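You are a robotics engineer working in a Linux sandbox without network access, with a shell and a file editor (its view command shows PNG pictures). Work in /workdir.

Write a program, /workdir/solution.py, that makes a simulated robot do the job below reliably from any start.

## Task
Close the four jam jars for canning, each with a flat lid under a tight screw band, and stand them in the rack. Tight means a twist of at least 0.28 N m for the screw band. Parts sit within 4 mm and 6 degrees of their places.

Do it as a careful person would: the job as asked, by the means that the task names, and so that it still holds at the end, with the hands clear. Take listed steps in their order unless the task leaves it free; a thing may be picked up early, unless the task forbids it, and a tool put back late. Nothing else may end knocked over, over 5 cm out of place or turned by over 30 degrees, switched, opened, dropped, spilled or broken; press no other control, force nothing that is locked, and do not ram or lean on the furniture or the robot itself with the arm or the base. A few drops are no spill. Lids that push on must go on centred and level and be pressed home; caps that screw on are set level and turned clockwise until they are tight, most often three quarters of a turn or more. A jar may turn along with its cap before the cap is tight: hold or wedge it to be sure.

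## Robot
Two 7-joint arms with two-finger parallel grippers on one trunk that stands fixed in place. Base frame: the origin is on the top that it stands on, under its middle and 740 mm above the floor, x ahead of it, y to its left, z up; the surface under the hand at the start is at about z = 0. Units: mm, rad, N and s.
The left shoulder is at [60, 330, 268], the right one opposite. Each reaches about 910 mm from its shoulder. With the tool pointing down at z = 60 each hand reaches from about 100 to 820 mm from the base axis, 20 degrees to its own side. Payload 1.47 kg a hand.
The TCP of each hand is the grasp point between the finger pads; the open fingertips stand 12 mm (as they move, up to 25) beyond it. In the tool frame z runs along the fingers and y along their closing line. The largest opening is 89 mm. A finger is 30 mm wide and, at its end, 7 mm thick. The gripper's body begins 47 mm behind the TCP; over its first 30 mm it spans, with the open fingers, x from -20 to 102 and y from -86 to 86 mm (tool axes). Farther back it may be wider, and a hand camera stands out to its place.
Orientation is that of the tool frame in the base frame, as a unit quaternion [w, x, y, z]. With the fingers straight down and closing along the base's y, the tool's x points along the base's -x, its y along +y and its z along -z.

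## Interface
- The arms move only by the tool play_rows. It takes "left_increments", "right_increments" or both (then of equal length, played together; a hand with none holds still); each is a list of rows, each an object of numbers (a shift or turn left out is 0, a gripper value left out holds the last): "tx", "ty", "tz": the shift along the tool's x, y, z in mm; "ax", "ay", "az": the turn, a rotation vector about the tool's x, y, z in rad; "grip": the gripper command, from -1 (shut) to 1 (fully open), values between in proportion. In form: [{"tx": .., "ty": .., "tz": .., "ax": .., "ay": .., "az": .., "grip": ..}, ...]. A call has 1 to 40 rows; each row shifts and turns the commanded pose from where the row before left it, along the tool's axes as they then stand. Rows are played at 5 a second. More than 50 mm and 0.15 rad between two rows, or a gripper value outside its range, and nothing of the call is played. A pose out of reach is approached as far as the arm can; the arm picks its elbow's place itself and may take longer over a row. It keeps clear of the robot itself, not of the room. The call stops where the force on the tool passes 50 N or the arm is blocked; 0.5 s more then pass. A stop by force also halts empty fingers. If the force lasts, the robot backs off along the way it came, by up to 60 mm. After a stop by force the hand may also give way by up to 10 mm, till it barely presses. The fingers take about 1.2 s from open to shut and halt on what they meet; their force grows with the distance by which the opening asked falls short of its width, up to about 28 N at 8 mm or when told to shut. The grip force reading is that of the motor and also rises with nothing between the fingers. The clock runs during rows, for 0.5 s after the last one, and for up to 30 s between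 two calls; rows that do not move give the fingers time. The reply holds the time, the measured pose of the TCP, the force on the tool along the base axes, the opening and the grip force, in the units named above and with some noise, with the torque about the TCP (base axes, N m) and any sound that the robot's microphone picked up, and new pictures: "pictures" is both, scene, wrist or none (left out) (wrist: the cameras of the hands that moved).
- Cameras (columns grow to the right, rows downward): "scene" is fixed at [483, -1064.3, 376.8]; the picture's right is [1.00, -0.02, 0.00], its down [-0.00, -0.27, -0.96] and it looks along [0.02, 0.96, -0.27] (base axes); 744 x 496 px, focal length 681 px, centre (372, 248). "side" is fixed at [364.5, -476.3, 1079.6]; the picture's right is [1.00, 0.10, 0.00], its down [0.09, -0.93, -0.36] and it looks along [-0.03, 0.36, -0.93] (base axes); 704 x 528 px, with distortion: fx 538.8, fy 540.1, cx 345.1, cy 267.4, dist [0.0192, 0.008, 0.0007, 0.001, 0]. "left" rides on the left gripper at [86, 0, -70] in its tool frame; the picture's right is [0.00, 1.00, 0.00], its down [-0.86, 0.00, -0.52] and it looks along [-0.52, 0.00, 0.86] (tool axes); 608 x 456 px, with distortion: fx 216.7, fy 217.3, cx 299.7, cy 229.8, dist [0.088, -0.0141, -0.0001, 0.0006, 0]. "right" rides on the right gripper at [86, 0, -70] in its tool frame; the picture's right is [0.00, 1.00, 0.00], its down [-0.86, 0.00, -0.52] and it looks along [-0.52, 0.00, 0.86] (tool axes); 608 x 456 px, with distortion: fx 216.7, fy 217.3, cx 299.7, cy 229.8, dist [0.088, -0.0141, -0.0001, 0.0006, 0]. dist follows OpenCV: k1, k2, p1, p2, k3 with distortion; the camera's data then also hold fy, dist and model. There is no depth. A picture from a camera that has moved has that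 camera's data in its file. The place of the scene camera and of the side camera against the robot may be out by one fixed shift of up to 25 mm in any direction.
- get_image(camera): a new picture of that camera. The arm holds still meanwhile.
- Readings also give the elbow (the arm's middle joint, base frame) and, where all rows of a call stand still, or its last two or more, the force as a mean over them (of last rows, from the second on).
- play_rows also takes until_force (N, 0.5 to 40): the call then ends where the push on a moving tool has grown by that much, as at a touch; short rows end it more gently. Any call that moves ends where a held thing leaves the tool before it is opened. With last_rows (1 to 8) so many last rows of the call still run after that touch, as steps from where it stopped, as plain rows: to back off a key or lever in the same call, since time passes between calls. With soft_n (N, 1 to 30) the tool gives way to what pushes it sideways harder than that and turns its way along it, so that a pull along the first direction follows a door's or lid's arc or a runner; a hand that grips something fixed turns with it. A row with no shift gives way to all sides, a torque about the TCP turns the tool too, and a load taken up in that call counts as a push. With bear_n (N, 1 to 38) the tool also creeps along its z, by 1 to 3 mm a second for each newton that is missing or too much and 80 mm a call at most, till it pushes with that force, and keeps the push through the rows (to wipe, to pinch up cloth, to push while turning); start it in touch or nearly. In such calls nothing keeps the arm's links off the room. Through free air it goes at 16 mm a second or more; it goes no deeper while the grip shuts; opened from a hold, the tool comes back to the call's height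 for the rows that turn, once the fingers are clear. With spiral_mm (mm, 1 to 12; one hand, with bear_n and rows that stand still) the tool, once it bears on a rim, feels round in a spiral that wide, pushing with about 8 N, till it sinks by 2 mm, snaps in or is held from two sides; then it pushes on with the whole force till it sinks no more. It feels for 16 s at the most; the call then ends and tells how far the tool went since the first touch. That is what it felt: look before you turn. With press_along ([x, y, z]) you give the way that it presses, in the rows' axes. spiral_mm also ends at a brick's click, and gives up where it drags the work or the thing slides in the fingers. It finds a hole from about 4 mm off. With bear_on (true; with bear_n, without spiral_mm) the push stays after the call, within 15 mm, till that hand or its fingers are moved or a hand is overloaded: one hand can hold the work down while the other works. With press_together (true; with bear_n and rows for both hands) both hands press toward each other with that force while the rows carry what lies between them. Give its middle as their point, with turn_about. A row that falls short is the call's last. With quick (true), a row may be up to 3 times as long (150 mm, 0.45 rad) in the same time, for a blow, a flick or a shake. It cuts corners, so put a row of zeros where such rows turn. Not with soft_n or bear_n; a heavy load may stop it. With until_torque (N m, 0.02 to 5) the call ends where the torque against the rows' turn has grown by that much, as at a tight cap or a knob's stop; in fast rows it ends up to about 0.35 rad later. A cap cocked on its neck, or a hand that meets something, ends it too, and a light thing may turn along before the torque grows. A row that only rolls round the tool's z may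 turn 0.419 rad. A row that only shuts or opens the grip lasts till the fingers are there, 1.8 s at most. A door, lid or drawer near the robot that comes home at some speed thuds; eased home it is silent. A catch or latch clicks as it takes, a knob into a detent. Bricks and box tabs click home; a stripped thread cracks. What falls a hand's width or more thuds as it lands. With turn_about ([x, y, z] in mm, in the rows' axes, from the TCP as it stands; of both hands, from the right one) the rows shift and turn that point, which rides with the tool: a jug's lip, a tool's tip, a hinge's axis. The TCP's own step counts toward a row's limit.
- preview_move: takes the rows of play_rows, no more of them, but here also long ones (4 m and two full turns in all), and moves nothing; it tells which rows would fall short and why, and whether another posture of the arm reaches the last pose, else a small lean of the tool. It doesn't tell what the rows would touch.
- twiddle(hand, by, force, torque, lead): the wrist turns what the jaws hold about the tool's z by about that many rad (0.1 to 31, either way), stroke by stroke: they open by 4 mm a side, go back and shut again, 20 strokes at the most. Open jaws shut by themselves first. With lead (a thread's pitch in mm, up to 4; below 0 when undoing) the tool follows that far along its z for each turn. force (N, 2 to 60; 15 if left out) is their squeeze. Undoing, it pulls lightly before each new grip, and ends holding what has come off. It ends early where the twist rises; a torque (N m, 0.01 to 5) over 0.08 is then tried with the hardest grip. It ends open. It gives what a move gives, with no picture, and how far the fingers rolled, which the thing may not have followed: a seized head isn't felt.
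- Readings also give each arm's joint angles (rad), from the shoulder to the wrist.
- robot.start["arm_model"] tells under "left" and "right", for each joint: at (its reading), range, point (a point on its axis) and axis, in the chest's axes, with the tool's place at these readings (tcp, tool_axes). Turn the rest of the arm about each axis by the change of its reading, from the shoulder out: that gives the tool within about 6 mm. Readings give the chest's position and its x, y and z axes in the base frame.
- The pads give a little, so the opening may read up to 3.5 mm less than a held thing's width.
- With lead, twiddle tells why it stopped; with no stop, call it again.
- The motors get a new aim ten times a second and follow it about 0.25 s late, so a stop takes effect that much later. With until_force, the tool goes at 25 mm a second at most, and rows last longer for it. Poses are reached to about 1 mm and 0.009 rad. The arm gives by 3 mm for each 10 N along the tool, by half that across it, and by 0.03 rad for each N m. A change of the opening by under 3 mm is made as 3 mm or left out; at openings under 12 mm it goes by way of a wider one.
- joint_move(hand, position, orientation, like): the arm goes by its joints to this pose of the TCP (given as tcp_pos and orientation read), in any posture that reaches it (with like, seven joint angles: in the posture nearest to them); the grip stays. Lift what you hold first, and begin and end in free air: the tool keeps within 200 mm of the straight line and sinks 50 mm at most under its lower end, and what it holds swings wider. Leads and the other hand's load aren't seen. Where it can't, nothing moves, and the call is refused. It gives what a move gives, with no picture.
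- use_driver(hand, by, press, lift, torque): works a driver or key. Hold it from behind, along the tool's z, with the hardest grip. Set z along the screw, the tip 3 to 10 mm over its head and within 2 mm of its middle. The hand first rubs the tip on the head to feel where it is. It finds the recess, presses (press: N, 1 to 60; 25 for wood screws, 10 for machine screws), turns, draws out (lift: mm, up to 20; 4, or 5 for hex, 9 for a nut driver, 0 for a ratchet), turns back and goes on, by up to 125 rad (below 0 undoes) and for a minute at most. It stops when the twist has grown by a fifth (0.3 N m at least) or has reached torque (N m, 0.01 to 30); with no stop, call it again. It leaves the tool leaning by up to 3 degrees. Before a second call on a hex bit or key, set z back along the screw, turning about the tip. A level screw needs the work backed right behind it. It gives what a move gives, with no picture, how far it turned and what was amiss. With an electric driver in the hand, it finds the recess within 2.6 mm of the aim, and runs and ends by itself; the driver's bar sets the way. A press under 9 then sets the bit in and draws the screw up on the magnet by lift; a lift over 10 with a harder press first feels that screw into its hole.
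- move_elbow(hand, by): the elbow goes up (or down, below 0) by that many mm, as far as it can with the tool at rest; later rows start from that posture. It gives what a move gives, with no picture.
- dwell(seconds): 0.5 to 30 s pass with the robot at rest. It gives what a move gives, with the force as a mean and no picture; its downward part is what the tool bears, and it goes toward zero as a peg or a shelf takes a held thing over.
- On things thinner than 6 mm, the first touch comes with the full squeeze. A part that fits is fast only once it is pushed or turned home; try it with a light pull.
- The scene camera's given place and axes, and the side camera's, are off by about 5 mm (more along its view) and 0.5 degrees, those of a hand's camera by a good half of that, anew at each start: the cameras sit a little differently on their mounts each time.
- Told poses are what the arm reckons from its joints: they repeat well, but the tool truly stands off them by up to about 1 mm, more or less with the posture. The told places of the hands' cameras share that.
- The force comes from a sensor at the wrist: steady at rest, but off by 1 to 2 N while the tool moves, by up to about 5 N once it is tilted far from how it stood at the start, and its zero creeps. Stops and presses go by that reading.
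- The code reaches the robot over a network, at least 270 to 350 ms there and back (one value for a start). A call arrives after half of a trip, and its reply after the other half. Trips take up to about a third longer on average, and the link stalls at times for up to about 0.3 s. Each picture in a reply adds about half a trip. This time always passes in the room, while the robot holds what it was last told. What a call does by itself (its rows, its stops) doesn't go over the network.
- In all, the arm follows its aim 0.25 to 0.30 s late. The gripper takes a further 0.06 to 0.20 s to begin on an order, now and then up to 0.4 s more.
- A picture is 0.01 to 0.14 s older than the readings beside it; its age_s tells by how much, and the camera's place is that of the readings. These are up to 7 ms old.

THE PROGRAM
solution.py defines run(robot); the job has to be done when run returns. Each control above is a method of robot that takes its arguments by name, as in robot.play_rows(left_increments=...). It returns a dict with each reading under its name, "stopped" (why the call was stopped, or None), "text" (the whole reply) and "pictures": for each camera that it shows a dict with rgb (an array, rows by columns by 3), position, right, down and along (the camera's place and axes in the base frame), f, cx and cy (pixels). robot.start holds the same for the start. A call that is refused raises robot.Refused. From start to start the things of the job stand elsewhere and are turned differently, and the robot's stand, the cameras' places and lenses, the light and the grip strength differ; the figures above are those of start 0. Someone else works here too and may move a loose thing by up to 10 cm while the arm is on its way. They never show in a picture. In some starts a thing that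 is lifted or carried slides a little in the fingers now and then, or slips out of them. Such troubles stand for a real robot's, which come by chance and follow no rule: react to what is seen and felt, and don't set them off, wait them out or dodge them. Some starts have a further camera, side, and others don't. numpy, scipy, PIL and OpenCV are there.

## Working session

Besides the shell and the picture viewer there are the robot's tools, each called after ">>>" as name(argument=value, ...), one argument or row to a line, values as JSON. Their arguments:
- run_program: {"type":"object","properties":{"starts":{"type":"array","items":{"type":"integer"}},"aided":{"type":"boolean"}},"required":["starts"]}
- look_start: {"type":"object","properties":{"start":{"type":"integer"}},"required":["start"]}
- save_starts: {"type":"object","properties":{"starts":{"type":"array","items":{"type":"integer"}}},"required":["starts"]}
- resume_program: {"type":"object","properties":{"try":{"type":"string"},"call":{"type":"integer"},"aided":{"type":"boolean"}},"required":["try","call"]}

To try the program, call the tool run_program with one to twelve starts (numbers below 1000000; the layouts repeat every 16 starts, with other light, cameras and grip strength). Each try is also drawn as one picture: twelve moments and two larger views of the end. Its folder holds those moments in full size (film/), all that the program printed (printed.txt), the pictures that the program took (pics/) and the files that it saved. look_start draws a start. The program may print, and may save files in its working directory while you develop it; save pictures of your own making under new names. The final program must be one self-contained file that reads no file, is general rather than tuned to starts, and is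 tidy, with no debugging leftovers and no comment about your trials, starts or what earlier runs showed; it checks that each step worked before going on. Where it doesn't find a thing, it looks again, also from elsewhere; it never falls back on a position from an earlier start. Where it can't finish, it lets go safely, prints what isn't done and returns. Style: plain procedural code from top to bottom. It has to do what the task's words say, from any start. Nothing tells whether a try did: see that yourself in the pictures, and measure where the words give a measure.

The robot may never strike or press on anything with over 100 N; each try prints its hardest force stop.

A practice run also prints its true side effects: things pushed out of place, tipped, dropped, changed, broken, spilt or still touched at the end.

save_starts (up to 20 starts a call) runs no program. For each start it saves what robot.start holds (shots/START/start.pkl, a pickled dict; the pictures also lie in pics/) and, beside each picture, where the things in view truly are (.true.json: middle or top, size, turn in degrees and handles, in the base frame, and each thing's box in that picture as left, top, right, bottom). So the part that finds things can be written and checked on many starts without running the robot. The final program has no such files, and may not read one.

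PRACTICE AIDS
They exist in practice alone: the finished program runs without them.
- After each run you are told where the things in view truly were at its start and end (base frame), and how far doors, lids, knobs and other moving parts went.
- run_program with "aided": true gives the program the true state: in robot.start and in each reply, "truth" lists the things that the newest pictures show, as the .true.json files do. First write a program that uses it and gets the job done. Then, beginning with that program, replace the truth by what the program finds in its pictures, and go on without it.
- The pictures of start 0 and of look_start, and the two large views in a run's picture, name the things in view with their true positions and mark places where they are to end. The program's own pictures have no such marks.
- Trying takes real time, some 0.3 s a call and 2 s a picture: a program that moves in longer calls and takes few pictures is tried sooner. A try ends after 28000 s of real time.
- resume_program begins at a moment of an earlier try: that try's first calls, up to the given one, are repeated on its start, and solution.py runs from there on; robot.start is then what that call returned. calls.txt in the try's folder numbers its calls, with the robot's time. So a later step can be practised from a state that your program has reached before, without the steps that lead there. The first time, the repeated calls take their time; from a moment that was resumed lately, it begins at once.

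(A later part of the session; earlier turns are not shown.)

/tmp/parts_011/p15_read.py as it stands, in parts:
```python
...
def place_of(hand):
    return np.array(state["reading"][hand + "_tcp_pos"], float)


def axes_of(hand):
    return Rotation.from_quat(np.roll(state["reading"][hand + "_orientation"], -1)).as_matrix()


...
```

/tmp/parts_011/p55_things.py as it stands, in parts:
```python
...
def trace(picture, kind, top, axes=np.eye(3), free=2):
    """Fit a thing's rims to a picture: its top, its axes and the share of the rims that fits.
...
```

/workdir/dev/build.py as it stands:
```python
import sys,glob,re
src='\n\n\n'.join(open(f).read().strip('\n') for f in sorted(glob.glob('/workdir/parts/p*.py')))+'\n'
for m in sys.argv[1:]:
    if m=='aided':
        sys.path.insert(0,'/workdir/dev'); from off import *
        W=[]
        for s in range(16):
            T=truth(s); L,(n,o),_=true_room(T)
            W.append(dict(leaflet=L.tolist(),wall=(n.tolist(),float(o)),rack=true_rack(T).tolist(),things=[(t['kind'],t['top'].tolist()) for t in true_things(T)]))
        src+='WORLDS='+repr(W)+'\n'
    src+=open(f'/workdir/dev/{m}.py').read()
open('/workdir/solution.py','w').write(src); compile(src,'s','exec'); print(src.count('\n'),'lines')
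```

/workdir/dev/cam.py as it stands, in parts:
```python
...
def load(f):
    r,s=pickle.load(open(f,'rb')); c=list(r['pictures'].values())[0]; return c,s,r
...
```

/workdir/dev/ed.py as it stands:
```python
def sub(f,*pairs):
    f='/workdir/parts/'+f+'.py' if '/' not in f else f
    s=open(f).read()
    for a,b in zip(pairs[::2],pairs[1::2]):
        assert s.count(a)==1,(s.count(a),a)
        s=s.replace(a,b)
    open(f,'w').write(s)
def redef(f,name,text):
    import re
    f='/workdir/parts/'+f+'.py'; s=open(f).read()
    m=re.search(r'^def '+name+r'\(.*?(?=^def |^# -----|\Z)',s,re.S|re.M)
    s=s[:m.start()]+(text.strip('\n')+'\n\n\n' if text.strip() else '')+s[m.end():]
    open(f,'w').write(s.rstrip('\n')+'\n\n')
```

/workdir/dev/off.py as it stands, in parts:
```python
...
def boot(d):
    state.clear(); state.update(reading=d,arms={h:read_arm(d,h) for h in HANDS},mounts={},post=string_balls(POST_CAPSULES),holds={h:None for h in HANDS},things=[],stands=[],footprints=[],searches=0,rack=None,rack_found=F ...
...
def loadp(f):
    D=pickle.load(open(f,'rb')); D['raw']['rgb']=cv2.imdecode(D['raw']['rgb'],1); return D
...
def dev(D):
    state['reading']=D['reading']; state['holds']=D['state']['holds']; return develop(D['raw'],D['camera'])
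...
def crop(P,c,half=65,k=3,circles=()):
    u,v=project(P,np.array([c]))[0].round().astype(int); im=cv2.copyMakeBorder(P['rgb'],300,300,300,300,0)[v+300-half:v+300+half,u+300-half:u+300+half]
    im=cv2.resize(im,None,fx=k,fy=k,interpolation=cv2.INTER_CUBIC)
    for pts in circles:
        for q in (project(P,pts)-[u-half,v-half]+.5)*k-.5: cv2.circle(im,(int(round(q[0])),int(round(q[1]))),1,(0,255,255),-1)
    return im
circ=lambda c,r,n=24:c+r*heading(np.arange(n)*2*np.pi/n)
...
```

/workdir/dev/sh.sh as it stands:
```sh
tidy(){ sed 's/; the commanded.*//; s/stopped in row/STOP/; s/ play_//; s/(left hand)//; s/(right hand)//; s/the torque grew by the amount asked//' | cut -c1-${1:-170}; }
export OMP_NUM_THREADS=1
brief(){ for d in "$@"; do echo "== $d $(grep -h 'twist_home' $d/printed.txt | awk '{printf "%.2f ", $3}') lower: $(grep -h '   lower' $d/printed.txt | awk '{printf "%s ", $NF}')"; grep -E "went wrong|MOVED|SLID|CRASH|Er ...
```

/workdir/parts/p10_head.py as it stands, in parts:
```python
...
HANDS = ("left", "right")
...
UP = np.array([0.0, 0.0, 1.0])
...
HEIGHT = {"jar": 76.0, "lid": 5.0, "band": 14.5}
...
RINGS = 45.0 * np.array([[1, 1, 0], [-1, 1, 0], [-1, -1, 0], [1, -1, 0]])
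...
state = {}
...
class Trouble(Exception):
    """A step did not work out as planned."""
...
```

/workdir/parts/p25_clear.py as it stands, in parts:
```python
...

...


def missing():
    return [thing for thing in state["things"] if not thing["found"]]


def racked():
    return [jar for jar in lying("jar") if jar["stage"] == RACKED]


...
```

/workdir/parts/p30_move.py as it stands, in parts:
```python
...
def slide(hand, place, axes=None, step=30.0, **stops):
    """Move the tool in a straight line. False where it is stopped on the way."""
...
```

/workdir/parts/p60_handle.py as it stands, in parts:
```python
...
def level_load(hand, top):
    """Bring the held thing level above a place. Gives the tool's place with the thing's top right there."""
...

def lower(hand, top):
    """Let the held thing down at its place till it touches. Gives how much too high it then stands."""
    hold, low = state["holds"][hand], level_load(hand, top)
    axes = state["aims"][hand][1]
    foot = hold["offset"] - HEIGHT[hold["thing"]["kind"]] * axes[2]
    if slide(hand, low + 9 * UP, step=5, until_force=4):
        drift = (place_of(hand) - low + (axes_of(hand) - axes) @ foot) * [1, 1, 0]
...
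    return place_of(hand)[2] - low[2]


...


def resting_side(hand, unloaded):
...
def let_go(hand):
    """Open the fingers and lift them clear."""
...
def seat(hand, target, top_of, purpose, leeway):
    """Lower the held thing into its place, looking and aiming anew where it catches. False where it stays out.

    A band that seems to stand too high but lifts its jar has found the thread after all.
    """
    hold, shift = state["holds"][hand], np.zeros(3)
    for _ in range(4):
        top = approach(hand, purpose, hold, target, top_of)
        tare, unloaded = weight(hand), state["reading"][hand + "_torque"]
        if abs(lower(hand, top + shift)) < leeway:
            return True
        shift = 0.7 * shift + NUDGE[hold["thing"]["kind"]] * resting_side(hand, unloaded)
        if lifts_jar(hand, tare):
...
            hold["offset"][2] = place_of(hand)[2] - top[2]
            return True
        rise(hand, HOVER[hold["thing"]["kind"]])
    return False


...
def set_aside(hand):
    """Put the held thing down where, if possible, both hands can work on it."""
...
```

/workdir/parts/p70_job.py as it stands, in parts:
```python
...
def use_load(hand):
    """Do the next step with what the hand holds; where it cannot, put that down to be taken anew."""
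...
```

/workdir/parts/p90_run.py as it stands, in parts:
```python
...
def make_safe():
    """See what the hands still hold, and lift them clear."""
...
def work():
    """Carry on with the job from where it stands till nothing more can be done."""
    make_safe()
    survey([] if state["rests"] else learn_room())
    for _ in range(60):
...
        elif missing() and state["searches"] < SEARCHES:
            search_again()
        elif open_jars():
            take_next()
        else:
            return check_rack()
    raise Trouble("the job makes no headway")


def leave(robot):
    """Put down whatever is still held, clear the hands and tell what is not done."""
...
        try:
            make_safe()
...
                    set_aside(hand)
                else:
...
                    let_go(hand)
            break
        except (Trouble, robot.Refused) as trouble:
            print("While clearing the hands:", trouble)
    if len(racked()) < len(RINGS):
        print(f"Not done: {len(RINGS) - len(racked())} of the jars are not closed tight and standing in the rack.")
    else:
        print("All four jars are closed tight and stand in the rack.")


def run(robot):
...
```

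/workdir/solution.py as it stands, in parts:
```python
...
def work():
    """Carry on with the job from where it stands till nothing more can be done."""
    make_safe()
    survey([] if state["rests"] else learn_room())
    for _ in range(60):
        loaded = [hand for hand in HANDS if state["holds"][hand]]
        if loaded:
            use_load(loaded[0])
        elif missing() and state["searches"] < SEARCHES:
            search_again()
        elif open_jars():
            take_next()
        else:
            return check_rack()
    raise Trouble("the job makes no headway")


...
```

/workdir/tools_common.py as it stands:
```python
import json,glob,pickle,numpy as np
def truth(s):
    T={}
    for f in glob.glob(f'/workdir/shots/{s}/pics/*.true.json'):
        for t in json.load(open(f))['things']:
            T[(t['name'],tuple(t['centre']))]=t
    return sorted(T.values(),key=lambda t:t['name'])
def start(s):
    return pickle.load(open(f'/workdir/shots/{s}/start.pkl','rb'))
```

```bash
cd /workdir && source dev/sh.sh; cat > /tmp/e7.py <<'EOF'
import sys; sys.path.insert(0,'/workdir/dev')
from ed import *
redef('p60_handle','lower','''
def lower(hand, top):
    """Let the held thing down at its place till it touches. Gives how much too high it then stands."""
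    hold, low = state["holds"][hand], level_load(hand, top)
    axes = state["aims"][hand][1]
    foot = hold["offset"] - HEIGHT[hold["thing"]["kind"]] * axes[2]
    if slide(hand, low + 9 * UP, step=5, until_force=4):
        drift = (place_of(hand) - low + (axes_of(hand) - axes) @ foot) * [1, 1, 0]
        if slide(hand, low - drift - 9 * UP, step=1.4, until_force=3.5):
            raise Trouble(f"there is nothing under the {hold['thing']['kind']}")
    return place_of(hand)[2] - low[2]


def touch_down(hand, way):
    """Let the held thing sink straight down, by no more than a given way, till it rests on something."""
    if slide(hand, place_of(hand) - way * UP, step=1.5, until_force=3.5):
        raise Trouble("there is nothing to set the load on")
''')
sub('p60_handle','''            slide(hand, place_of(hand) - 20 * UP, step=1.5, until_force=3.5)
''','''            touch_down(hand, 20)
''')
redef('p90_run','leave','''
def leave(robot):
    """Put down whatever is still held, clear the hands and tell what is not done."""
    for attempt in range(4):
        try:
            make_safe()
            for hand in loaded_hands():
                if attempt < 3:
                    set_aside(hand)
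                else:
                    touch_down(hand, place_of(hand)[2])
                    let_go(hand)
            break
        except (Trouble, robot.Refused) as trouble:
            print("While clearing the hands:", trouble)
    if len(racked()) < len(RINGS):
        print(f"Not done: {len(RINGS) - len(racked())} of the jars are not closed tight and standing in the rack.")
    else:
        print("All four jars are closed tight and stand in the rack.")
''')
sub('p90_run','''        loaded = [hand for hand in HANDS if state["holds"][hand]]
        if loaded:
            use_load(loaded[0])
''','''        if loaded_hands():
            use_load(loaded_hands()[0])
''')
sub('p25_clear','''def missing():''','''def loaded_hands():
    return [hand for hand in HANDS if state["holds"][hand]]


def missing():''')
EOF
python /tmp/e7.py; (cd dev; python fake.py 1 | cut -c1-100); python dev/build.py log
```

```text
1  23s moves 67
    L:lid(690,48) >(611,171) L:band(221,-19) >screw >T >rack
    R:lid(110,48) >(226,-135) R:band(800,-108)@0.4 >ASIDE R:band(464,-90) >screw >T >rack
    R:lid(690,-48) >(354,-151) L:band(839,33)@0.6 >ASIDE R:band(209,0) >screw >T >rack
    L:lid(110,-48) >(589,-85) L:band(-2,206)@0.6 >ASIDE R:band(359,-134) >screw >T >rack
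   
1856 lines
```

>>> run_program(
  starts=[81,83,87,88,89,90,92,94],
)

```text
start 81: the program ran to its end; ended at 864 s after 426 calls; force stops 0; side effects: none; picture: runs/014_start81/film.png
truly, at the start (base frame, mm): canning rack middle [398.0, 79.0, 27.0], turned -179.0 degrees; strawberry jam jar middle [226.0, -135.0, 38.0], turned 156.0 degrees; flat lid middle [110.0, 48.0, 22.0], turned 0.0 degrees; strawberry jam jar middle [611.0, 171.0, 38.0], turned -77.0 degrees; flat lid middle [690.0, 48.0, 22.0], turned 0.0 degrees; strawberry jam jar middle [354.0, -151.0, 38.0], turned 11.0 degrees; flat lid middle [110.0, -48.0, 22.0], turned 0.0 degrees; strawberry jam jar middle [590.0, -85.0, 38.0], turned 78.0 degrees; flat lid middle [690.0, -48.0, 22.0], turned 0.0 degrees; screw band middle [-2.0, 206.0, 7.0], turned -167.0 degrees; screw band middle [839.0, 34.0, 7.0], turned 169.0 degrees; screw band middle [221.0, -19.0, 7.0], turned 56.0 degrees; screw band middle [800.0, -108.0, 7.0], turned -1.0 degrees; leaflet middle [418.0, 340.0, 133.0], turned 2.0 degrees
truly, at the end (base frame, mm): canning rack middle [398.0, 79.0, 27.0], turned -179.0 degrees; strawberry jam jar middle [353.0, 124.0, 46.0], turned 139.0 degrees; flat lid middle [443.0, 35.0, 84.0], turned -63.0 degrees; strawberry jam jar middle [443.0, 126.0, 46.0], turned 108.0 degrees; flat lid middle [443.0, 126.0, 84.0], turned -113.0 degrees; strawberry jam jar middle [443.0, 36.0, 46.0], turned -15.0 degrees; flat lid middle [353.0, 124.0, 84.0], turned -20.0 degrees; strawberry jam jar middle [354.0, 35.0, 46.0], turned -45.0 degrees; flat lid middle [354.0, 36.0, 84.0], turned -150.0 degrees; screw band middle [353.0, 124.0, 81.0], turned -6.0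 degrees; screw band middle [354.0, 35.0, 81.0], turned 124.0 degrees; screw band middle [443.0, 126.0, 81.0], turned 121.0 degrees; screw band middle [443.0, 36.0, 81.0], turned -154.0 degrees; leaflet middle [418.0, 340.0, 133.0], turned 2.0 degrees

start 83: the program ran to its end; ended at 807 s after 382 calls; force stops 0; side effects: none; picture: runs/014_start83/film.png
truly, at the start (base frame, mm): canning rack middle [380.0, -202.0, 27.0], turned 47.0 degrees; strawberry jam jar middle [217.0, 112.0, 38.0], turned 47.0 degrees; flat lid middle [182.0, 27.0, 22.0], turned -45.0 degrees; strawberry jam jar middle [301.0, -372.0, 38.0], turned 166.0 degrees; flat lid middle [593.0, -383.0, 22.0], turned -45.0 degrees; strawberry jam jar middle [-57.0, -145.0, 38.0], turned -137.0 degrees; flat lid middle [115.0, -41.0, 22.0], turned -45.0 degrees; strawberry jam jar middle [483.0, -346.0, 38.0], turned 15.0 degrees; flat lid middle [525.0, -451.0, 22.0], turned -45.0 degrees; screw band middle [71.0, 176.0, 7.0], turned -52.0 degrees; screw band middle [464.0, -521.0, 7.0], turned 45.0 degrees; screw band middle [141.0, -219.0, 7.0], turned -74.0 degrees; screw band middle [613.0, -527.0, 7.0], turned 174.0 degrees; leaflet middle [524.0, 41.0, 133.0], turned -48.0 degrees
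truly, at the end (base frame, mm): canning rack middle [380.0, -202.0, 27.0], turned 47.0 degrees; strawberry jam jar middle [376.0, -139.0, 46.0], turned -133.0 degrees; flat lid middle [317.0, -203.0, 84.0], turned 174.0 degrees; strawberry jam jar middle [382.0, -266.0, 46.0], turned 38.0 degrees; flat lid middle [445.0, -200.0, 84.0], turned -86.0 degrees; strawberry jam jar middle [317.0, -204.0, 46.0], turned 75.0 degrees; flat lid middle [376.0, -139.0, 84.0], turned 177.0 degrees; strawberry jam jar middle [444.0, -200.0, 46.0], turned -15.0 degrees; flat lid middle [382.0, -267.0, 84.0], turned 178.0 degrees; screw band middle [317.0, -204.0, 81.0], turned 113.0 degrees; screw band middle [382.0, -266.0, 81.0], turned -14.0 degrees; screw band middle [376.0, -139.0, 81.0], turned -113.0 degrees; screw band middle [444.0, -200.0, 81.0], turned -80.0 degrees; leaflet middle [524.0, 41.0, 133.0], turned -48.0 degrees

start 87: the program ran to its end; ended at 888 s after 418 calls; force stops 0; side effects: none; picture: runs/014_start87/film.png
truly, at the start (base frame, mm): canning rack middle [353.0, -150.0, 27.0], turned -34.0 degrees; strawberry jam jar middle [236.0, 136.0, 38.0], turned 122.0 degrees; flat lid middle [182.0, 27.0, 22.0], turned -45.0 degrees; strawberry jam jar middle [572.0, -272.0, 38.0], turned -25.0 degrees; flat lid middle [593.0, -383.0, 22.0], turned -45.0 degrees; strawberry jam jar middle [279.0, -339.0, 38.0], turned 25.0 degrees; flat lid middle [115.0, -41.0, 22.0], turned -45.0 degrees; strawberry jam jar middle [449.0, -362.0, 38.0], turned 173.0 degrees; flat lid middle [525.0, -451.0, 22.0], turned -45.0 degrees; screw band middle [95.0, 180.0, 7.0], turned 36.0 degrees; screw band middle [674.0, -422.0, 7.0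], turned 104.0 degrees; screw band middle [147.0, -247.0, 7.0], turned -151.0 degrees; screw band middle [679.0, -562.0, 7.0], turned -150.0 degrees; leaflet middle [667.0, -54.0, 133.0], turned -46.0 degrees
truly, at the end (base frame, mm): canning rack middle [353.0, -150.0, 27.0], turned -34.0 degrees; strawberry jam jar middle [340.0, -88.0, 46.0], turned 36.0 degrees; flat lid middle [340.0, -87.0, 84.0], turned -116.0 degrees; strawberry jam jar middle [291.0, -162.0, 46.0], turned -49.0 degrees; flat lid middle [291.0, -162.0, 84.0], turned -71.0 degrees; strawberry jam jar middle [415.0, -137.0, 46.0], turned -95.0 degrees; flat lid middle [416.0, -137.0, 84.0], turned -86.0 degrees; strawberry jam jar middle [366.0, -211.0, 46.0], turned 175.0 degrees; flat lid middle [365.0, -210.0, 84.0], turned -60.0 degrees; screw band middle [291.0, -162.0, 81.0], turned 123.0 degrees; screw band middle [415.0, -137.0, 81.0], turned 162.0 degrees; screw band middle [340.0, -88.0, 81.0], turned 148.0 degrees; screw band middle [366.0, -211.0, 81.0], turned 2.0 degrees; leaflet middle [667.0, -54.0, 133.0], turned -46.0 degrees

start 88: the program ran to its end; ended at 847 s after 410 calls; force stops 0; side effects: none; picture: runs/014_start88/film.png
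truly, at the start (base frame, mm): canning rack middle [417.0, -111.0, 27.0], turned -47.0 degrees; strawberry jam jar middle [285.0, 82.0, 38.0], turned -131.0 degrees; flat lid middle [182.0, 98.0, 22.0], turned -45.0 degrees; strawberry jam jar middle [433.0, -352.0, 38.0], turned 37.0 degrees; flat lid middle [593.0, -313.0, 22.0], turned -45.0 degrees; strawberry jam jar middle [186.0, -186.0, 38.0], turned 147.0 degrees; flat lid middle [115.0, 30.0, 22.0], turned -45.0 degrees; strawberry jam jar middle [284.0, -278.0, 38.0], turned 162.0 degrees; flat lid middle [525.0, -380.0, 22.0], turned -45.0 degrees; screw band middle [102.0, 183.0, 7.0], turned 82.0 degrees; screw band middle [724.0, -319.0, 7.0], turned -175.0 degrees; screw band middle [150.0, -72.0, 7.0], turned -163.0 degrees; screw band middle [596.0, -455.0, 7.0], turned 119.0 degrees; leaflet middle [635.0, -11.0, 133.0], turned -48.0 degrees
truly, at the end (base frame, mm): canning rack middle [417.0, -111.0, 27.0], turned -47.0 degrees; strawberry jam jar middle [481.0, -113.0, 46.0], turned 45.0 degrees; flat lid middle [421.0, -47.0, 84.0], turned 173.0 degrees; strawberry jam jar middle [416.0, -173.0, 46.0], turned -58.0 degrees; flat lid middle [481.0, -113.0, 84.0], turned 160.0 degrees; strawberry jam jar middle [355.0, -108.0, 46.0], turned -6.0 degrees; flat lid middle [355.0, -108.0, 84.0], turned 105.0 degrees; strawberry jam jar middle [421.0, -48.0, 46.0], turned 28.0 degrees; flat lid middle [416.0, -173.0, 84.0], turned -153.0 degrees; screw band middle [355.0, -108.0, 81.0], turned -39.0 degrees; screw band middle [481.0, -113.0, 81.0], turned -123.0 degrees; screw band middle [421.0, -48.0, 81.0], turned -167.0 degrees; screw band middle [416.0, -173.0, 81.0], turned 170.0 degrees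; leaflet middle [635.0, -11.0, 133.0], turned -48.0 degrees

start 89: the program ran to its end; ended at 859 s after 402 calls; force stops 0; side effects: none; picture: runs/014_start89/film.png
truly, at the start (base frame, mm): canning rack middle [449.0, 193.0, 27.0], turned 43.0 degrees; strawberry jam jar middle [325.0, 315.0, 38.0], turned -94.0 degrees; flat lid middle [628.0, 348.0, 22.0], turned -135.0 degrees; strawberry jam jar middle [376.0, -12.0, 38.0], turned 27.0 degrees; flat lid middle [218.0, -62.0, 22.0], turned -135.0 degrees; strawberry jam jar middle [413.0, 519.0, 38.0], turned -180.0 degrees; flat lid middle [560.0, 416.0, 22.0], turned -135.0 degrees; strawberry jam jar middle [266.0, 11.0, 38.0], turned 121.0 degrees; flat lid middle [150.0, 6.0, 22.0], turned -135.0 degrees; screw band middle [699.0, 299.0, 7.0], turned -119.0 degrees; screw band middle [223.0, 115.0, 7.0], turned 164.0 degrees; screw band middle [562.0, 517.0, 7.0], turned 177.0 degrees; screw band middle [82.0, -120.0, 7.0], turned 96.0 degrees; leaflet middle [646.0, -42.0, 133.0], turned -127.0 degrees
truly, at the end (base frame, mm): canning rack middle [449.0, 193.0, 27.0], turned 43.0 degrees; strawberry jam jar middle [513.0, 191.0, 46.0], turned 53.0 degrees; flat lid middle [513.0, 190.0, 84.0], turned -34.0 degrees; strawberry jam jar middle [385.0, 197.0, 46.0], turned -138.0 degrees; flat lid middle [447.0, 131.0, 84.0], turned 97.0 degrees; strawberry jam jar middle [452.0, 257.0, 46.0], turned -15.0 degrees; flat lid middle [452.0, 257.0, 84.0], turned 88.0 degrees; strawberry jam jar middle [447.0, 130.0, 46.0], turned -46.0 degrees; flat lid middle [385.0, 197.0, 84.0], turned 57.0 degrees; screw band middle [513.0, 191.0, 81.0], turned 150.0 degrees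; screw band middle [447.0, 130.0, 81.0], turned 109.0 degrees; screw band middle [452.0, 257.0, 81.0], turned 71.0 degrees; screw band middle [385.0, 197.0, 81.0], turned 122.0 degrees; leaflet middle [646.0, -42.0, 133.0], turned -127.0 degrees

start 90: the program ran to its end; ended at 1673 s after 817 calls; force stops 0; side effects: none; picture: runs/014_start90/film.png
truly, at the start (base frame, mm): canning rack middle [370.0, 127.0, 27.0], turned 134.0 degrees; strawberry jam jar middle [434.0, 284.0, 38.0], turned 117.0 degrees; flat lid middle [593.0, 383.0, 22.0], turned -135.0 degrees; strawberry jam jar middle [310.0, -41.0, 38.0], turned -24.0 degrees; flat lid middle [182.0, -27.0, 22.0], turned -135.0 degrees; strawberry jam jar middle [511.0, 223.0, 38.0], turned -126.0 degrees; flat lid middle [525.0, 451.0, 22.0], turned -135.0 degrees; strawberry jam jar middle [308.0, 307.0, 38.0], turned -69.0 degrees; flat lid middle [115.0, 41.0, 22.0], turned -135.0 degrees; screw band middle [439.0, 514.0, 7.0], turned 146.0 degrees; screw band middle [215.0, -250.0, 7.0], turned -156.0 degrees; screw band middle [632.0, 482.0, 7.0], turned 17.0 degrees; screw band middle [23.0, -165.0, 7.0], turned -15.0 degrees; leaflet middle [579.0, -16.0, 133.0], turned -130.0 degrees
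truly, at the end (base frame, mm): canning rack middle [370.0, 127.0, 27.0], turned 134.0 degrees; strawberry jam jar middle [370.0, 191.0, 46.0], turned 39.0 degrees; flat lid middle [307.0, 128.0, 84.0], turned 155.0 degrees; strawberry jam jar middle [369.0, 64.0, 46.0], turned -27.0 degrees; flat lid middle [368.0, 63.0, 84.0], turned -136.0 degrees; strawberry jam jar middle [433.0, 126.0, 46.0], turned -138.0 degrees; flat lid middle [371.0, 191.0, 84.0], turned 153.0 degrees; strawberry jam jar middle [306.0, 129.0, 46.0], turned -127.0 degrees; flat lid middle [434.0, 126.0, 84.0], turned 43.0 degrees; screw band middle [370.0, 191.0, 81.0], turned -160.0 degrees; screw band middle [306.0, 129.0, 81.0], turned -63.0 degrees; screw band middle [433.0, 126.0, 81.0], turned 71.0 degrees; screw band middle [369.0, 64.0, 81.0], turned -83.0 degrees; leaflet middle [579.0, -16.0, 133.0], turned -130.0 degrees

start 92: the program ran to its end; ended at 1496 s after 670 calls; force stops 0; side effects: none; picture: runs/014_start92/film.png
truly, at the start (base frame, mm): canning rack middle [295.0, 284.0, 27.0], turned -154.0 degrees; strawberry jam jar middle [506.0, 247.0, 38.0], turned 57.0 degrees; flat lid middle [593.0, 313.0, 22.0], turned -135.0 degrees; strawberry jam jar middle [393.0, 115.0, 38.0], turned -60.0 degrees; flat lid middle [182.0, -98.0, 22.0], turned -135.0 degrees; strawberry jam jar middle [609.0, 490.0, 38.0], turned 60.0 degrees; flat lid middle [525.0, 380.0, 22.0], turned -135.0 degrees; strawberry jam jar middle [236.0, 64.0, 38.0], turned -34.0 degrees; flat lid middle [115.0, -30.0, 22.0], turned -135.0 degrees; screw band middle [437.0, 438.0, 7.0], turned -117.0 degrees; screw band middle [292.0, -180.0, 7.0], turned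 90.0 degrees; screw band middle [727.0, 394.0, 7.0], turned 79.0 degrees; screw band middle [110.0, 198.0, 7.0], turned 141.0 degrees; leaflet middle [569.0, -35.0, 133.0], turned -144.0 degrees
truly, at the end (base frame, mm): canning rack middle [295.0, 284.0, 27.0], turned -154.0 degrees; strawberry jam jar middle [355.0, 264.0, 46.0], turned -81.0 degrees; flat lid middle [318.0, 344.0, 84.0], turned 127.0 degrees; strawberry jam jar middle [275.0, 224.0, 46.0], turned -107.0 degrees; flat lid middle [275.0, 224.0, 84.0], turned -167.0 degrees; strawberry jam jar middle [236.0, 306.0, 46.0], turned 47.0 degrees; flat lid middle [354.0, 264.0, 84.0], turned -55.0 degrees; strawberry jam jar middle [317.0, 345.0, 46.0], turned -79.0 degrees; flat lid middle [236.0, 306.0, 84.0], turned -75.0 degrees; screw band middle [275.0, 224.0, 81.0], turned -125.0 degrees; screw band middle [355.0, 264.0, 81.0], turned 166.0 degrees; screw band middle [317.0, 345.0, 81.0], turned 81.0 degrees; screw band middle [236.0, 306.0, 81.0], turned 16.0 degrees; leaflet middle [569.0, -35.0, 133.0], turned -144.0 degrees

start 94: the program ran to its end; ended at 940 s after 459 calls; force stops 0; side effects: none; picture: runs/014_start94/film.png
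truly, at the start (base frame, mm): canning rack middle [388.0, 76.0, 27.0], turned -135.0 degrees; strawberry jam jar middle [526.0, 231.0, 38.0], turned 78.0 degrees; flat lid middle [592.0, 313.0, 22.0], turned -135.0 degrees; strawberry jam jar middle [146.0, 66.0, 38.0], turned -155.0 degrees; flat lid middle [182.0, -98.0, 22.0], turned -135.0 degrees; strawberry jam jar middle [575.0, 465.0, 38.0], turned -91.0 degrees; flat lid middle [525.0, 381.0, 22.0], turned -135.0 degrees; strawberry jam jar middle [254.0, 218.0, 38.0], turned -118.0 degrees; flat lid middle [115.0, -30.0, 22.0], turned -135.0 degrees; screw band middle [794.0, 344.0, 7.0], turned 95.0 degrees; screw band middle [285.0, -81.0, 7.0], turned 142.0 degrees; screw band middle [316.0, 319.0, 7.0], turned -51.0 degrees; screw band middle [-4.0, -199.0, 7.0], turned -133.0 degrees; leaflet middle [646.0, 18.0, 133.0], turned -130.0 degrees
truly, at the end (base frame, mm): canning rack middle [388.0, 76.0, 27.0], turned -135.0 degrees; strawberry jam jar middle [452.0, 76.0, 46.0], turned -59.0 degrees; flat lid middle [452.0, 76.0, 84.0], turned 65.0 degrees; strawberry jam jar middle [387.0, 13.0, 46.0], turned 125.0 degrees; flat lid middle [325.0, 77.0, 84.0], turned -88.0 degrees; strawberry jam jar middle [387.0, 141.0, 46.0], turned -146.0 degrees; flat lid middle [388.0, 141.0, 84.0], turned 165.0 degrees; strawberry jam jar middle [324.0, 77.0, 46.0], turned -141.0 degrees; flat lid middle [387.0, 13.0, 84.0], turned 171.0 degrees; screw band middle [324.0, 77.0, 81.0], turned 91.0 degrees; screw band middle [387.0, 141.0, 81.0], turned -6.0 degrees; screw band middle [452.0, 76.0, 81.0], turned -90.0 degrees; screw band middle [387.0, 13.0, 81.0], turned 123.0 degrees; leaflet middle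 [646.0, 18.0, 133.0], turned -130.0 degrees
```

```bash
cd /workdir && source dev/sh.sh; cp -r parts /tmp/parts_014; for d in runs/014_*; do N=40 W=130 brief $d | grep -v REFUSED; echo "  refused: $(grep -c REFUSED $d/printed.txt)"; done
```

```text
== runs/014_start81 0.56 0.66 0.52 0.61  lower: 1.2 0.0 1.4 0.9 0.1 0.4 0.8 0.2 0.5 0.6 0.5 0.2 0.6 0.6 0.7 
      1    SLID [-1.3 -8.  15.2] by [ 1.2 -8.   0.8] lean 0.600 []
      1    MOVED band [ 375.4 -105.4   14.5] [ 367.8 -108.8   14.5] []
      1 All four jars are closed tight and stand in the rack.
  refused: 11
== runs/014_start83 0.49 0.45 0.62 0.67  lower: -0.4 0.7 0.6 0.5 0.4 0.7 1.3 0.7 0.1 0.7 0.1 0.2 -0.2 -0.1 
      1    MOVED jar [ -40. -138.   76.] [ -56.3 -144.8   76. ] []
      1 All four jars are closed tight and stand in the rack.
  refused: 0
== runs/014_start87 0.55 0.63 0.63 0.48  lower: 2.3 -0.1 0.4 1.4 -0.0 1.2 1.1 0.4 -0.2 0.7 0.3 0.1 0.1 0.5 
      1 A step went wrong: the fingers missed the band
      1    MOVED band [ 673.5 -421.5   14.5] [ 620.2 -477.4   14.5] []
      1    SLID [ 1.  -0.3  9. ] by [ 1.  -0.3  0.5] lean 0.031 []
      1 All four jars are closed tight and stand in the rack.
  refused: 10
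== runs/014_start88 0.59 0.54 0.50 0.53  lower: 2.2 -0.0 0.9 0.3 1.1 0.8 2.0 0.6 0.6 0.0 0.3 0.6 0.5 
      1 A step went wrong: the fingers missed the jar
      1 A step went wrong: the jar is not where it was
      1    SLID [0.7 0.4 8. ] by [ 3.1  0.2 -0.5] lean -0.004 []
      1    SLID [-2.   1.3  7.6] by [-3.   1.5  0.5] lean -0.003 []
      1 All four jars are closed tight and stand in the rack.
  refused: 1
== runs/014_start89 0.45 0.43 0.43 0.51  lower: 2.0 0.2 -0.1 2.1 0.1 0.0 1.5 0.2 0.1 2.7 1.2 0.1 2.0 
      1    SLID [-0.2 -0.3  5.3] by [-0.6 -0.5 -2.9] lean -0.009 []
      1    SLID [ 0.4 -0.2 10.7] by [ 0.9 -0.2 -0.7] lean 0.167 []
      1 All four jars are closed tight and stand in the rack.
  refused: 0
== runs/014_start90 0.47 0.45 0.42 0.43  lower: 0.9 0.7 1.2 -0.3 0.1 0.9 -0.2 -0.4 0.9 0.7 0.1 -0.2 -0.2 0.2 -0.0 0.1 -0.2 0.6 0.6 -0.2 0.3 0.8 
      1    MOVED lid [590. 384.  25.] [590.6 386.8  32.6] []
      1 A step went wrong: the fingers missed the lid
      1    MOVED lid [182. -24.  25.] [183.8 -27.9  33.2] []
      8 A step went wrong: the fingers missed the lid
      1    MOVED lid [593.2 383.6  32.6] [591.9 383.9  24.6] []
      1    MOVED lid [179.6 -24.   33.2] [184.4 -38.8  33.2] []
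      1    MOVED lid [184.4 -38.8  33.2] [186.  -19.5  33.2] []
      1    MOVED lid [186.  -19.5  33.2] [184.2 -29.1  33.2] []
     12 A step went wrong: the fingers missed the lid
      1    MOVED lid [183.9 -29.4  33.2] [181.9 -23.9  22.7] []
      1 A step went wrong: the lid lies off centre
      1    SLID [-0.1  0.  14.7] by [ 0.1  0.  -2.2] lean -0.097 []
      1 All four jars are closed tight and stand in the rack.
  refused: 24
== runs/014_start92 0.47 0.50 0.67 0.44  lower: 1.5 0.4 1.7 1.7 0.5 2.1 1.2 0.2 0.8 2.2 0.4 0.5 0.2 0.8 
      1 A step went wrong: the lid slipped in the left hand
      1 A step went wrong: the fingers missed the band
      1    SLID [1.2 0.9 6.5] by [ 2.7 -0.4 -1.2] lean -0.011 []
      1    MOVED lid [557. 537.   5.] [565.2 520.4   5. ] []
      1    MOVED band [437.7 439.2  14.5] [483.  497.4  14.5] []
      1    MOVED lid [565.2 520.4   5. ] [570.4 529.3   5. ] []
      1 A step went wrong: the left hand was stopped on its way
      1    SLID [ 2.5  0.2 38.9] by [ 2.   0.2 20.3] lean 0.007 []
      6 A step went wrong: there is nothing under the lid
      1 A step went wrong: the lid slipped in the left hand
      1    SLID [ 4.  -0.1 16.9] by [ 3.8 -0.1 -0. ] lean 0.000 []
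      1 All four jars are closed tight and stand in the rack.
  refused: 0
== runs/014_start94 0.42 0.37 0.52 0.59  lower: 0.1 2.2 0.3 1.9 -0.3 0.8 0.5 -0.1 3.9 0.1 0.3 0.8 -0.8 0.4 0.5 
      1    SLID [-1.  -0.4 12.8] by [-1.  -0.4  4.3] lean -0.007 []
      1 All four jars are closed tight and stand in the rack.
  refused: 4
```

```bash
cd /workdir && source dev/sh.sh; f=runs/014_start92/printed.txt; grep -B8 -A5 -m1 "^TROUBLE" $f | grep -vE "dwell" | tidy 150; echo ...; grep -B18 -A32 -m1 "^TROUBLE.*stopped on its way" $f | grep -vE "dwell" | tidy 170; echo ...; n=$(grep -n "^TROUBLE.*slipped" $f | tail -1 | cut -d: -f1); sed -n "$((n-5)),$((n+12))p" $f | tidy 150; sed -n "$((n+12)),\$p" $f | grep -vE "^  \[" | head -14 | tidy 130; grep -B2 "MOVED lid" runs/014_start90/printed.txt | grep picture | tr -d '\n'
```

```text
  [53] picture p018 left
   pin lid [525.4 381.6  25. ] by [1.4 0.6 0. ] []
  [54] l x2 force6 t=113.4 p=[524.7, 381.6, 76.8] yaw=-63 F=[-0.2, -0.2, 0.2] Tz=0.0 w=70.0  
  [55] l x9 force6 t=116.3 p=[525.3, 381.7, 41.9] yaw=-63 F=[-0.1, 0.2, 0.1] Tz=0.01 w=70.0  
  [56] l grip0.12 t=118.2 p=[525.2, 381.7, 42.0] yaw=-63 F=[0.02, -0.12, 0.46] Tz=0.01 w=52.8  
  [57] l x5 t=120.2 p=[525.1, 381.7, 134.6] yaw=-63 F=[0.2, 0.2, 0.1] Tz=0.0 w=52.4  
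PUT_LID left jar[605. 489.  76.] (real 155)
  [58] l joint t=122.7 p=[559.7, 510.4, 135.2] yaw=-25 F=[-0.3, 0.0, 0.2] Tz=0.0 w=50.4 stopped : the held thing left the tool
TROUBLE in put_lid the lid slipped in the left hand
A step went wrong: the lid slipped in the left hand
MAKE_SAFE (real 158)
  [60] l grip0.12 t=125.4 p=[559.7, 510.4, 135.2] yaw=-25 F=[-0.27, -0.05, 0.23] Tz=0.01 w=50.4  
NOTE_DROPPED left (real 160)
...
  [161] l joint t=359.5 p=[557.1, 537.1, 135.2] yaw=119 F=[-0.6, -0.1, 0.3] Tz=0.0 w=70.0  
  [163] picture p031 left
   pin lid [565.2 520.4   5. ] by [  8.2 -16.6   0. ] []
   MOVED lid [557. 537.   5.] [565.2 520.4   5. ] []
   MOVED band [437.7 439.2  14.5] [483.  497.4  14.5] []
   NOTCALM
  [164] l joint t=362.8 p=[565.5, 521.2, 135.4] yaw=145 F=[-0.1, -0.1, 0.3] Tz=0.0 w=70.0  
  [166] picture p032 left
   pin lid [570.4 529.3   5. ] by [5.3 8.9 0. ] []
   MOVED lid [565.2 520.4   5. ] [570.4 529.3   5. ] []
   NOTCALM
  [167] l joint t=365.6 p=[570.6, 529.7, 134.8] yaw=132 F=[-0.4, 0.0, 0.3] Tz=0.0 w=70.0  
  [169] picture p033 left
   pin lid [566.1 524.2   5. ] by [-4.4 -5.2  0. ] []
  [170] l x3 force6 t=371.2 p=[565.9, 524.2, 57.7] yaw=132 F=[0.0, -0.2, 0.2] Tz=0.0 w=70.0  
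  [171] l x9 force6 t=373.9 p=[566.7, 524.1, 23.3] yaw=132 F=[-0.2, 0.1, 0.3] Tz=0.0 w=70.0  
  [172] l grip0.12 t=375.6 p=[566.6, 524.0, 23.6] yaw=132 F=[-0.18, 0.06, 0.5] Tz=-0.01 w=51.3  
  [173] l x6 t=376.8 p=[565.7, 524.2, 37.1] yaw=132 F=[-0.4, 0.0, 0.1] Tz=0.0 w=52.4 STOP 1 : the held thing left the tool
TROUBLE in take the left hand was stopped on its way
A step went wrong: the left hand was stopped on its way
MAKE_SAFE (real 727)
  [175] l grip0.12 t=379.6 p=[566.0, 524.2, 37.4] yaw=132 F=[-0.11, 0.1, 0.26] Tz=-0.01 w=52.4  
  [176] l x17 t=384.0 p=[565.8, 524.5, 201.0] yaw=132 F=[0.0, 0.0, 0.2] Tz=-0.01 w=52.4  
SURVEY 0 (real 739)
PUT_LID left jar[392. 114.  76.] (real 739)
  [177] l joint t=386.6 p=[341.0, 106.4, 135.3] yaw=8 F=[-0.2, -0.2, 0.5] Tz=-0.01 w=52.4  
  [179] picture p034 left
   SLID [ 2.5  0.2 38.9] by [ 2.   0.2 20.3] lean 0.007 []
   pin jar [394.1 115.2  76. ] by [2.1 1.2 0. ] []
  [181] l x4 t=391.7 p=[391.6, 115.4, 135.6] yaw=8 F=[0.0, -0.1, 0.2] Tz=0.0 w=52.4  
  [182] l x2 force4 t=393.1 p=[391.1, 115.4, 126.6] yaw=8 F=[-0.3, -0.1, 0.1] Tz=0.0 w=52.4  
  [183] l x13 force3.5 t=396.6 p=[391.8, 115.3, 108.1] yaw=8 F=[-0.1, 0.3, 0.3] Tz=0.0 w=52.4  
TROUBLE in put_lid there is nothing under the lid
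A step went wrong: there is nothing under the lid
MAKE_SAFE (real 759)
  [185] l grip0.12 t=399.2 p=[391.9, 115.2, 108.3] yaw=8 F=[-0.13, 0.18, 0.3] Tz=0.0 w=52.4  
  [186] l x10 t=402.2 p=[391.6, 115.3, 200.2] yaw=8 F=[-0.2, 0.1, 0.2] Tz=-0.01 w=52.4  
SURVEY 0 (real 767)
PUT_LID left jar[506. 249.  76.] (real 767)
  [187] l joint t=404.8 p=[453.2, 244.9, 135.8] yaw=4 F=[-0.5, -0.1, 0.6] Tz=-0.01 w=52.4  
  [189] picture p035 left
   hold [ 2.1  0.2 38.9] by [-0.4 -0.  -0. ] lean 0.007 []
   pin jar [507.7 247.2  76. ] by [ 1.7 -1.8  0. ] []
  [191] l x4 t=409.3 p=[505.7, 246.8, 136.1] yaw=4 F=[-0.4, 0.1, 0.1] Tz=-0.01 w=52.4  
  [192] l x2 force4 t=410.7 p=[505.3, 246.6, 126.1] yaw=4 F=[-0.4, 0.2, 0.6] Tz=0.0 w=52.4  
  [193] l x13 force3.5 t=414.2 p=[506.1, 246.5, 107.9] yaw=4 F=[-0.6, 0.1, 0.6] Tz=-0.01 w=52.4  
TROUBLE in put_lid there is nothing under the lid
...
A step went wrong: there is nothing under the lid
MAKE_SAFE (real 894)
  [234] l dwell t=488.7 p=[606.5, 490.4, 108.8] yaw=16 F=[-0.47, -0.06, 0.32] Tz=-0.01 w=51.9  
  [235] l grip0.12 t=489.9 p=[606.5, 490.4, 108.8] yaw=16 F=[-0.5, -0.07, 0.35] Tz=-0.01 w=51.9  
  [236] l x10 t=492.9 p=[606.3, 490.4, 200.0] yaw=16 F=[-0.2, 0.1, 0.3] Tz=-0.02 w=49.5 STOP 10 : the held thing left the tool
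TROUBLE in make_safe the lid slipped in the left hand
A step went wrong: the lid slipped in the left hand
MAKE_SAFE (real 903)
  [237] l dwell t=494.4 p=[606.3, 490.4, 200.0] yaw=16 F=[-0.26, 0.08, 0.33] Tz=-0.01 w=49.5  
  [238] l grip0.12 t=495.5 p=[606.3, 490.4, 200.0] yaw=16 F=[-0.26, 0.1, 0.33] Tz=-0.01 w=49.5  
NOTE_DROPPED left (real 907)
  [239] l grip0.71 t=497.1 p=[606.3, 490.4, 199.9] yaw=16 F=[-0.23, 0.06, 0.34] Tz=-0.01 w=75.7  
SURVEY 0 (real 908)
  [240] l joint t=500.7 p=[565.9, 478.0, 250.6] yaw=-110 F=[0.1, 0.0, 0.7] Tz=-0.01 w=75.7  {'QERR': [-0.09, -0.0, 0.09, 0.01, -0.02, -0.01, 0.01]}
  [241] picture p040 left
  [242] l joint t=505.0 p=[566.1, 477.6, 250.3] yaw=16 F=[-0.2, 0.1, 0.7] Tz=-0.01 w=75.7  
  [243] picture p041 left
  [244] l joint t=509.3 p=[566.4, 477.8, 249.9] yaw=142 F=[-0.6, -0.1, 0.6] Tz=-0.01 w=75.7  
   STOCK missing 1 rack [296.4 284.    0.5]
   STOCK missing 1 rack [296.4 284.    0.5]
   STOCK missing 1 rack [296.4 284.    0.5]
   STOCK missing 1 rack [296.4 284.    0.5]
   STOCK missing 1 rack [296.4 284.    0.5]
   STOCK missing 1 rack [296.4 284.    0.5]
   STOCK missing 1 rack [296.4 284.    0.5]
   STOCK missing 1 rack [296.4 284.    0.5]
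   STOCK missing 1 rack [296.4 284.    0.5]
   STOCK missing 1 rack [296.4 284.    0.5]
   STOCK missing 1 rack [296.4 284.    0.5]
   STOCK missing 1 rack [296.4 284.    0.5]
   STOCK missing 1 rack [296.4 284.    0.5]
   STOCK missing 1 rack [296.4 284.    0.5]
  [139] picture p026 left  [242] picture p036 left  [346] picture p047 left  [369] picture p051 left  [433] picture p055 left  [463] picture p060 left  [692] picture p085 left
```

```bash
cd /workdir/dev && source sh.sh; cat >> off.py <<'EOF'
def pic(run,n):
    boot(pickle.load(open(f'/workdir/runs/{run}/start.pkl','rb'))); D=loadp(f'/workdir/runs/{run}/p{n:03d}.pkl'); state.update(D['state']); return dev(D)
def show(rows): cv2.imwrite('/workdir/view/m.png',np.vstack([np.hstack(r) for r in rows])[...,::-1])
EOF
cat > _v.py <<'EOF'
from off import *
a=[]
for n in (31,32,33): a.append(crop(pic('014_start92',n),np.array([566,524,5.]),45,3))
P=pic('014_start92',34); a.append(cv2.resize(crop(P,place_of('left')-20*UP,90,2),(270,270)))
b=[]
for n,c in ((26,[593,383,25.]),(36,[182,-27,25.]),(51,[182,-27,25.]),(55,[182,-27,25.])):
    P=pic('014_start90',n); c=np.array(c); t=trace(P,'lid',c); print(t[0],t[2],trace(P,'lid',t[0],free=5)[::2]); b.append(crop(P,c,45,3,[circ(t[0],26.55)]))
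show([a,b])
EOF
python _v.py; f=../runs/014_start92/printed.txt; n=$(grep -n "^TROUBLE.*slipped" $f | tail -1 | cut -d: -f1); sed -n "$((n+12)),\$p" $f | grep -vE "^  \[|missing 1 rack" | head -24 | tidy 130
```

```text
[590.48 383.37  25.  ] 0.5063291139240507 (array([590.63, 386.74,  32.5 ]), np.float64(0.7974683544303798))
[182.14 -24.37  25.  ] 0.6455696202531646 (array([183.9 , -27.94,  33.3 ]), np.float64(0.8354430379746836))
[180.   -26.01  25.  ] 0.5822784810126582 (array([184.96, -44.09,  35.55]), np.float64(0.6962025316455697))
[182.64 -26.2   25.  ] 0.569620253164557 (array([181.43, -27.51,  23.11]), np.float64(0.6582278481012658))
SEARCH_AGAIN (real 1281)
SURVEY 0 (real 1281)
   STOCK missing 0 jar[608, 492, 76] lid[485, 597, 5] rack [296.4 284.    0.5]
TAKE left lid[485. 597.   5.] 0.0 (real 1300)
   pin lid [485.9 596.5   5. ] by [ 0.9 -0.5  0. ] []
PUT_LID left jar[507.7 247.4  76. ] (real 1322)
   hold [-0.7 -0.6 17.8] by [-1.  -0.6 -0. ] lean 0.000 []
   pin jar [507.3 247.4  76. ] by [-0.4  0.   0. ] []
   lower [507.3 247.4  78.3] -> 1.7
   pin jar [507.8 246.8  78.3] by [ 0.5 -0.6  0. ] []
TAKE left band[ 293.  -180.    14.5] 0.0 (real 1346)
   pin band [ 294.  -179.4   14.5] by [1.  0.6 0. ] []
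RUN_BAND_DOWN left jar[507.8 246.8  78.3] (real 1371)
   hold [-0.1  1.6  8.2] by [-0.1  1.6 -0.6] lean -0.001 []
   pin jar [508.8 246.6  78.3] by [ 1.  -0.2  0. ] []
   lower [508.5 246.9  85.5] -> 0.5
TIGHTEN left (real 1453)
   hold [0.6 1.3 8.3] by [ 0.7 -0.3  0.1] lean 0.003 []
TWIST_HOME left -0.01 (real 1577)
   -> twist_home 0.49666666666666665
STOW left 3 (real 1690)
   hold [2.7 0.5 6.7] by [ 2.1 -0.8 -1.6] lean -0.016 []
   lower [356.6 263.3  88.5] -> 2.1
   pin jar [357.  263.8  90.6] by [0.3 0.5 0. ] []
```

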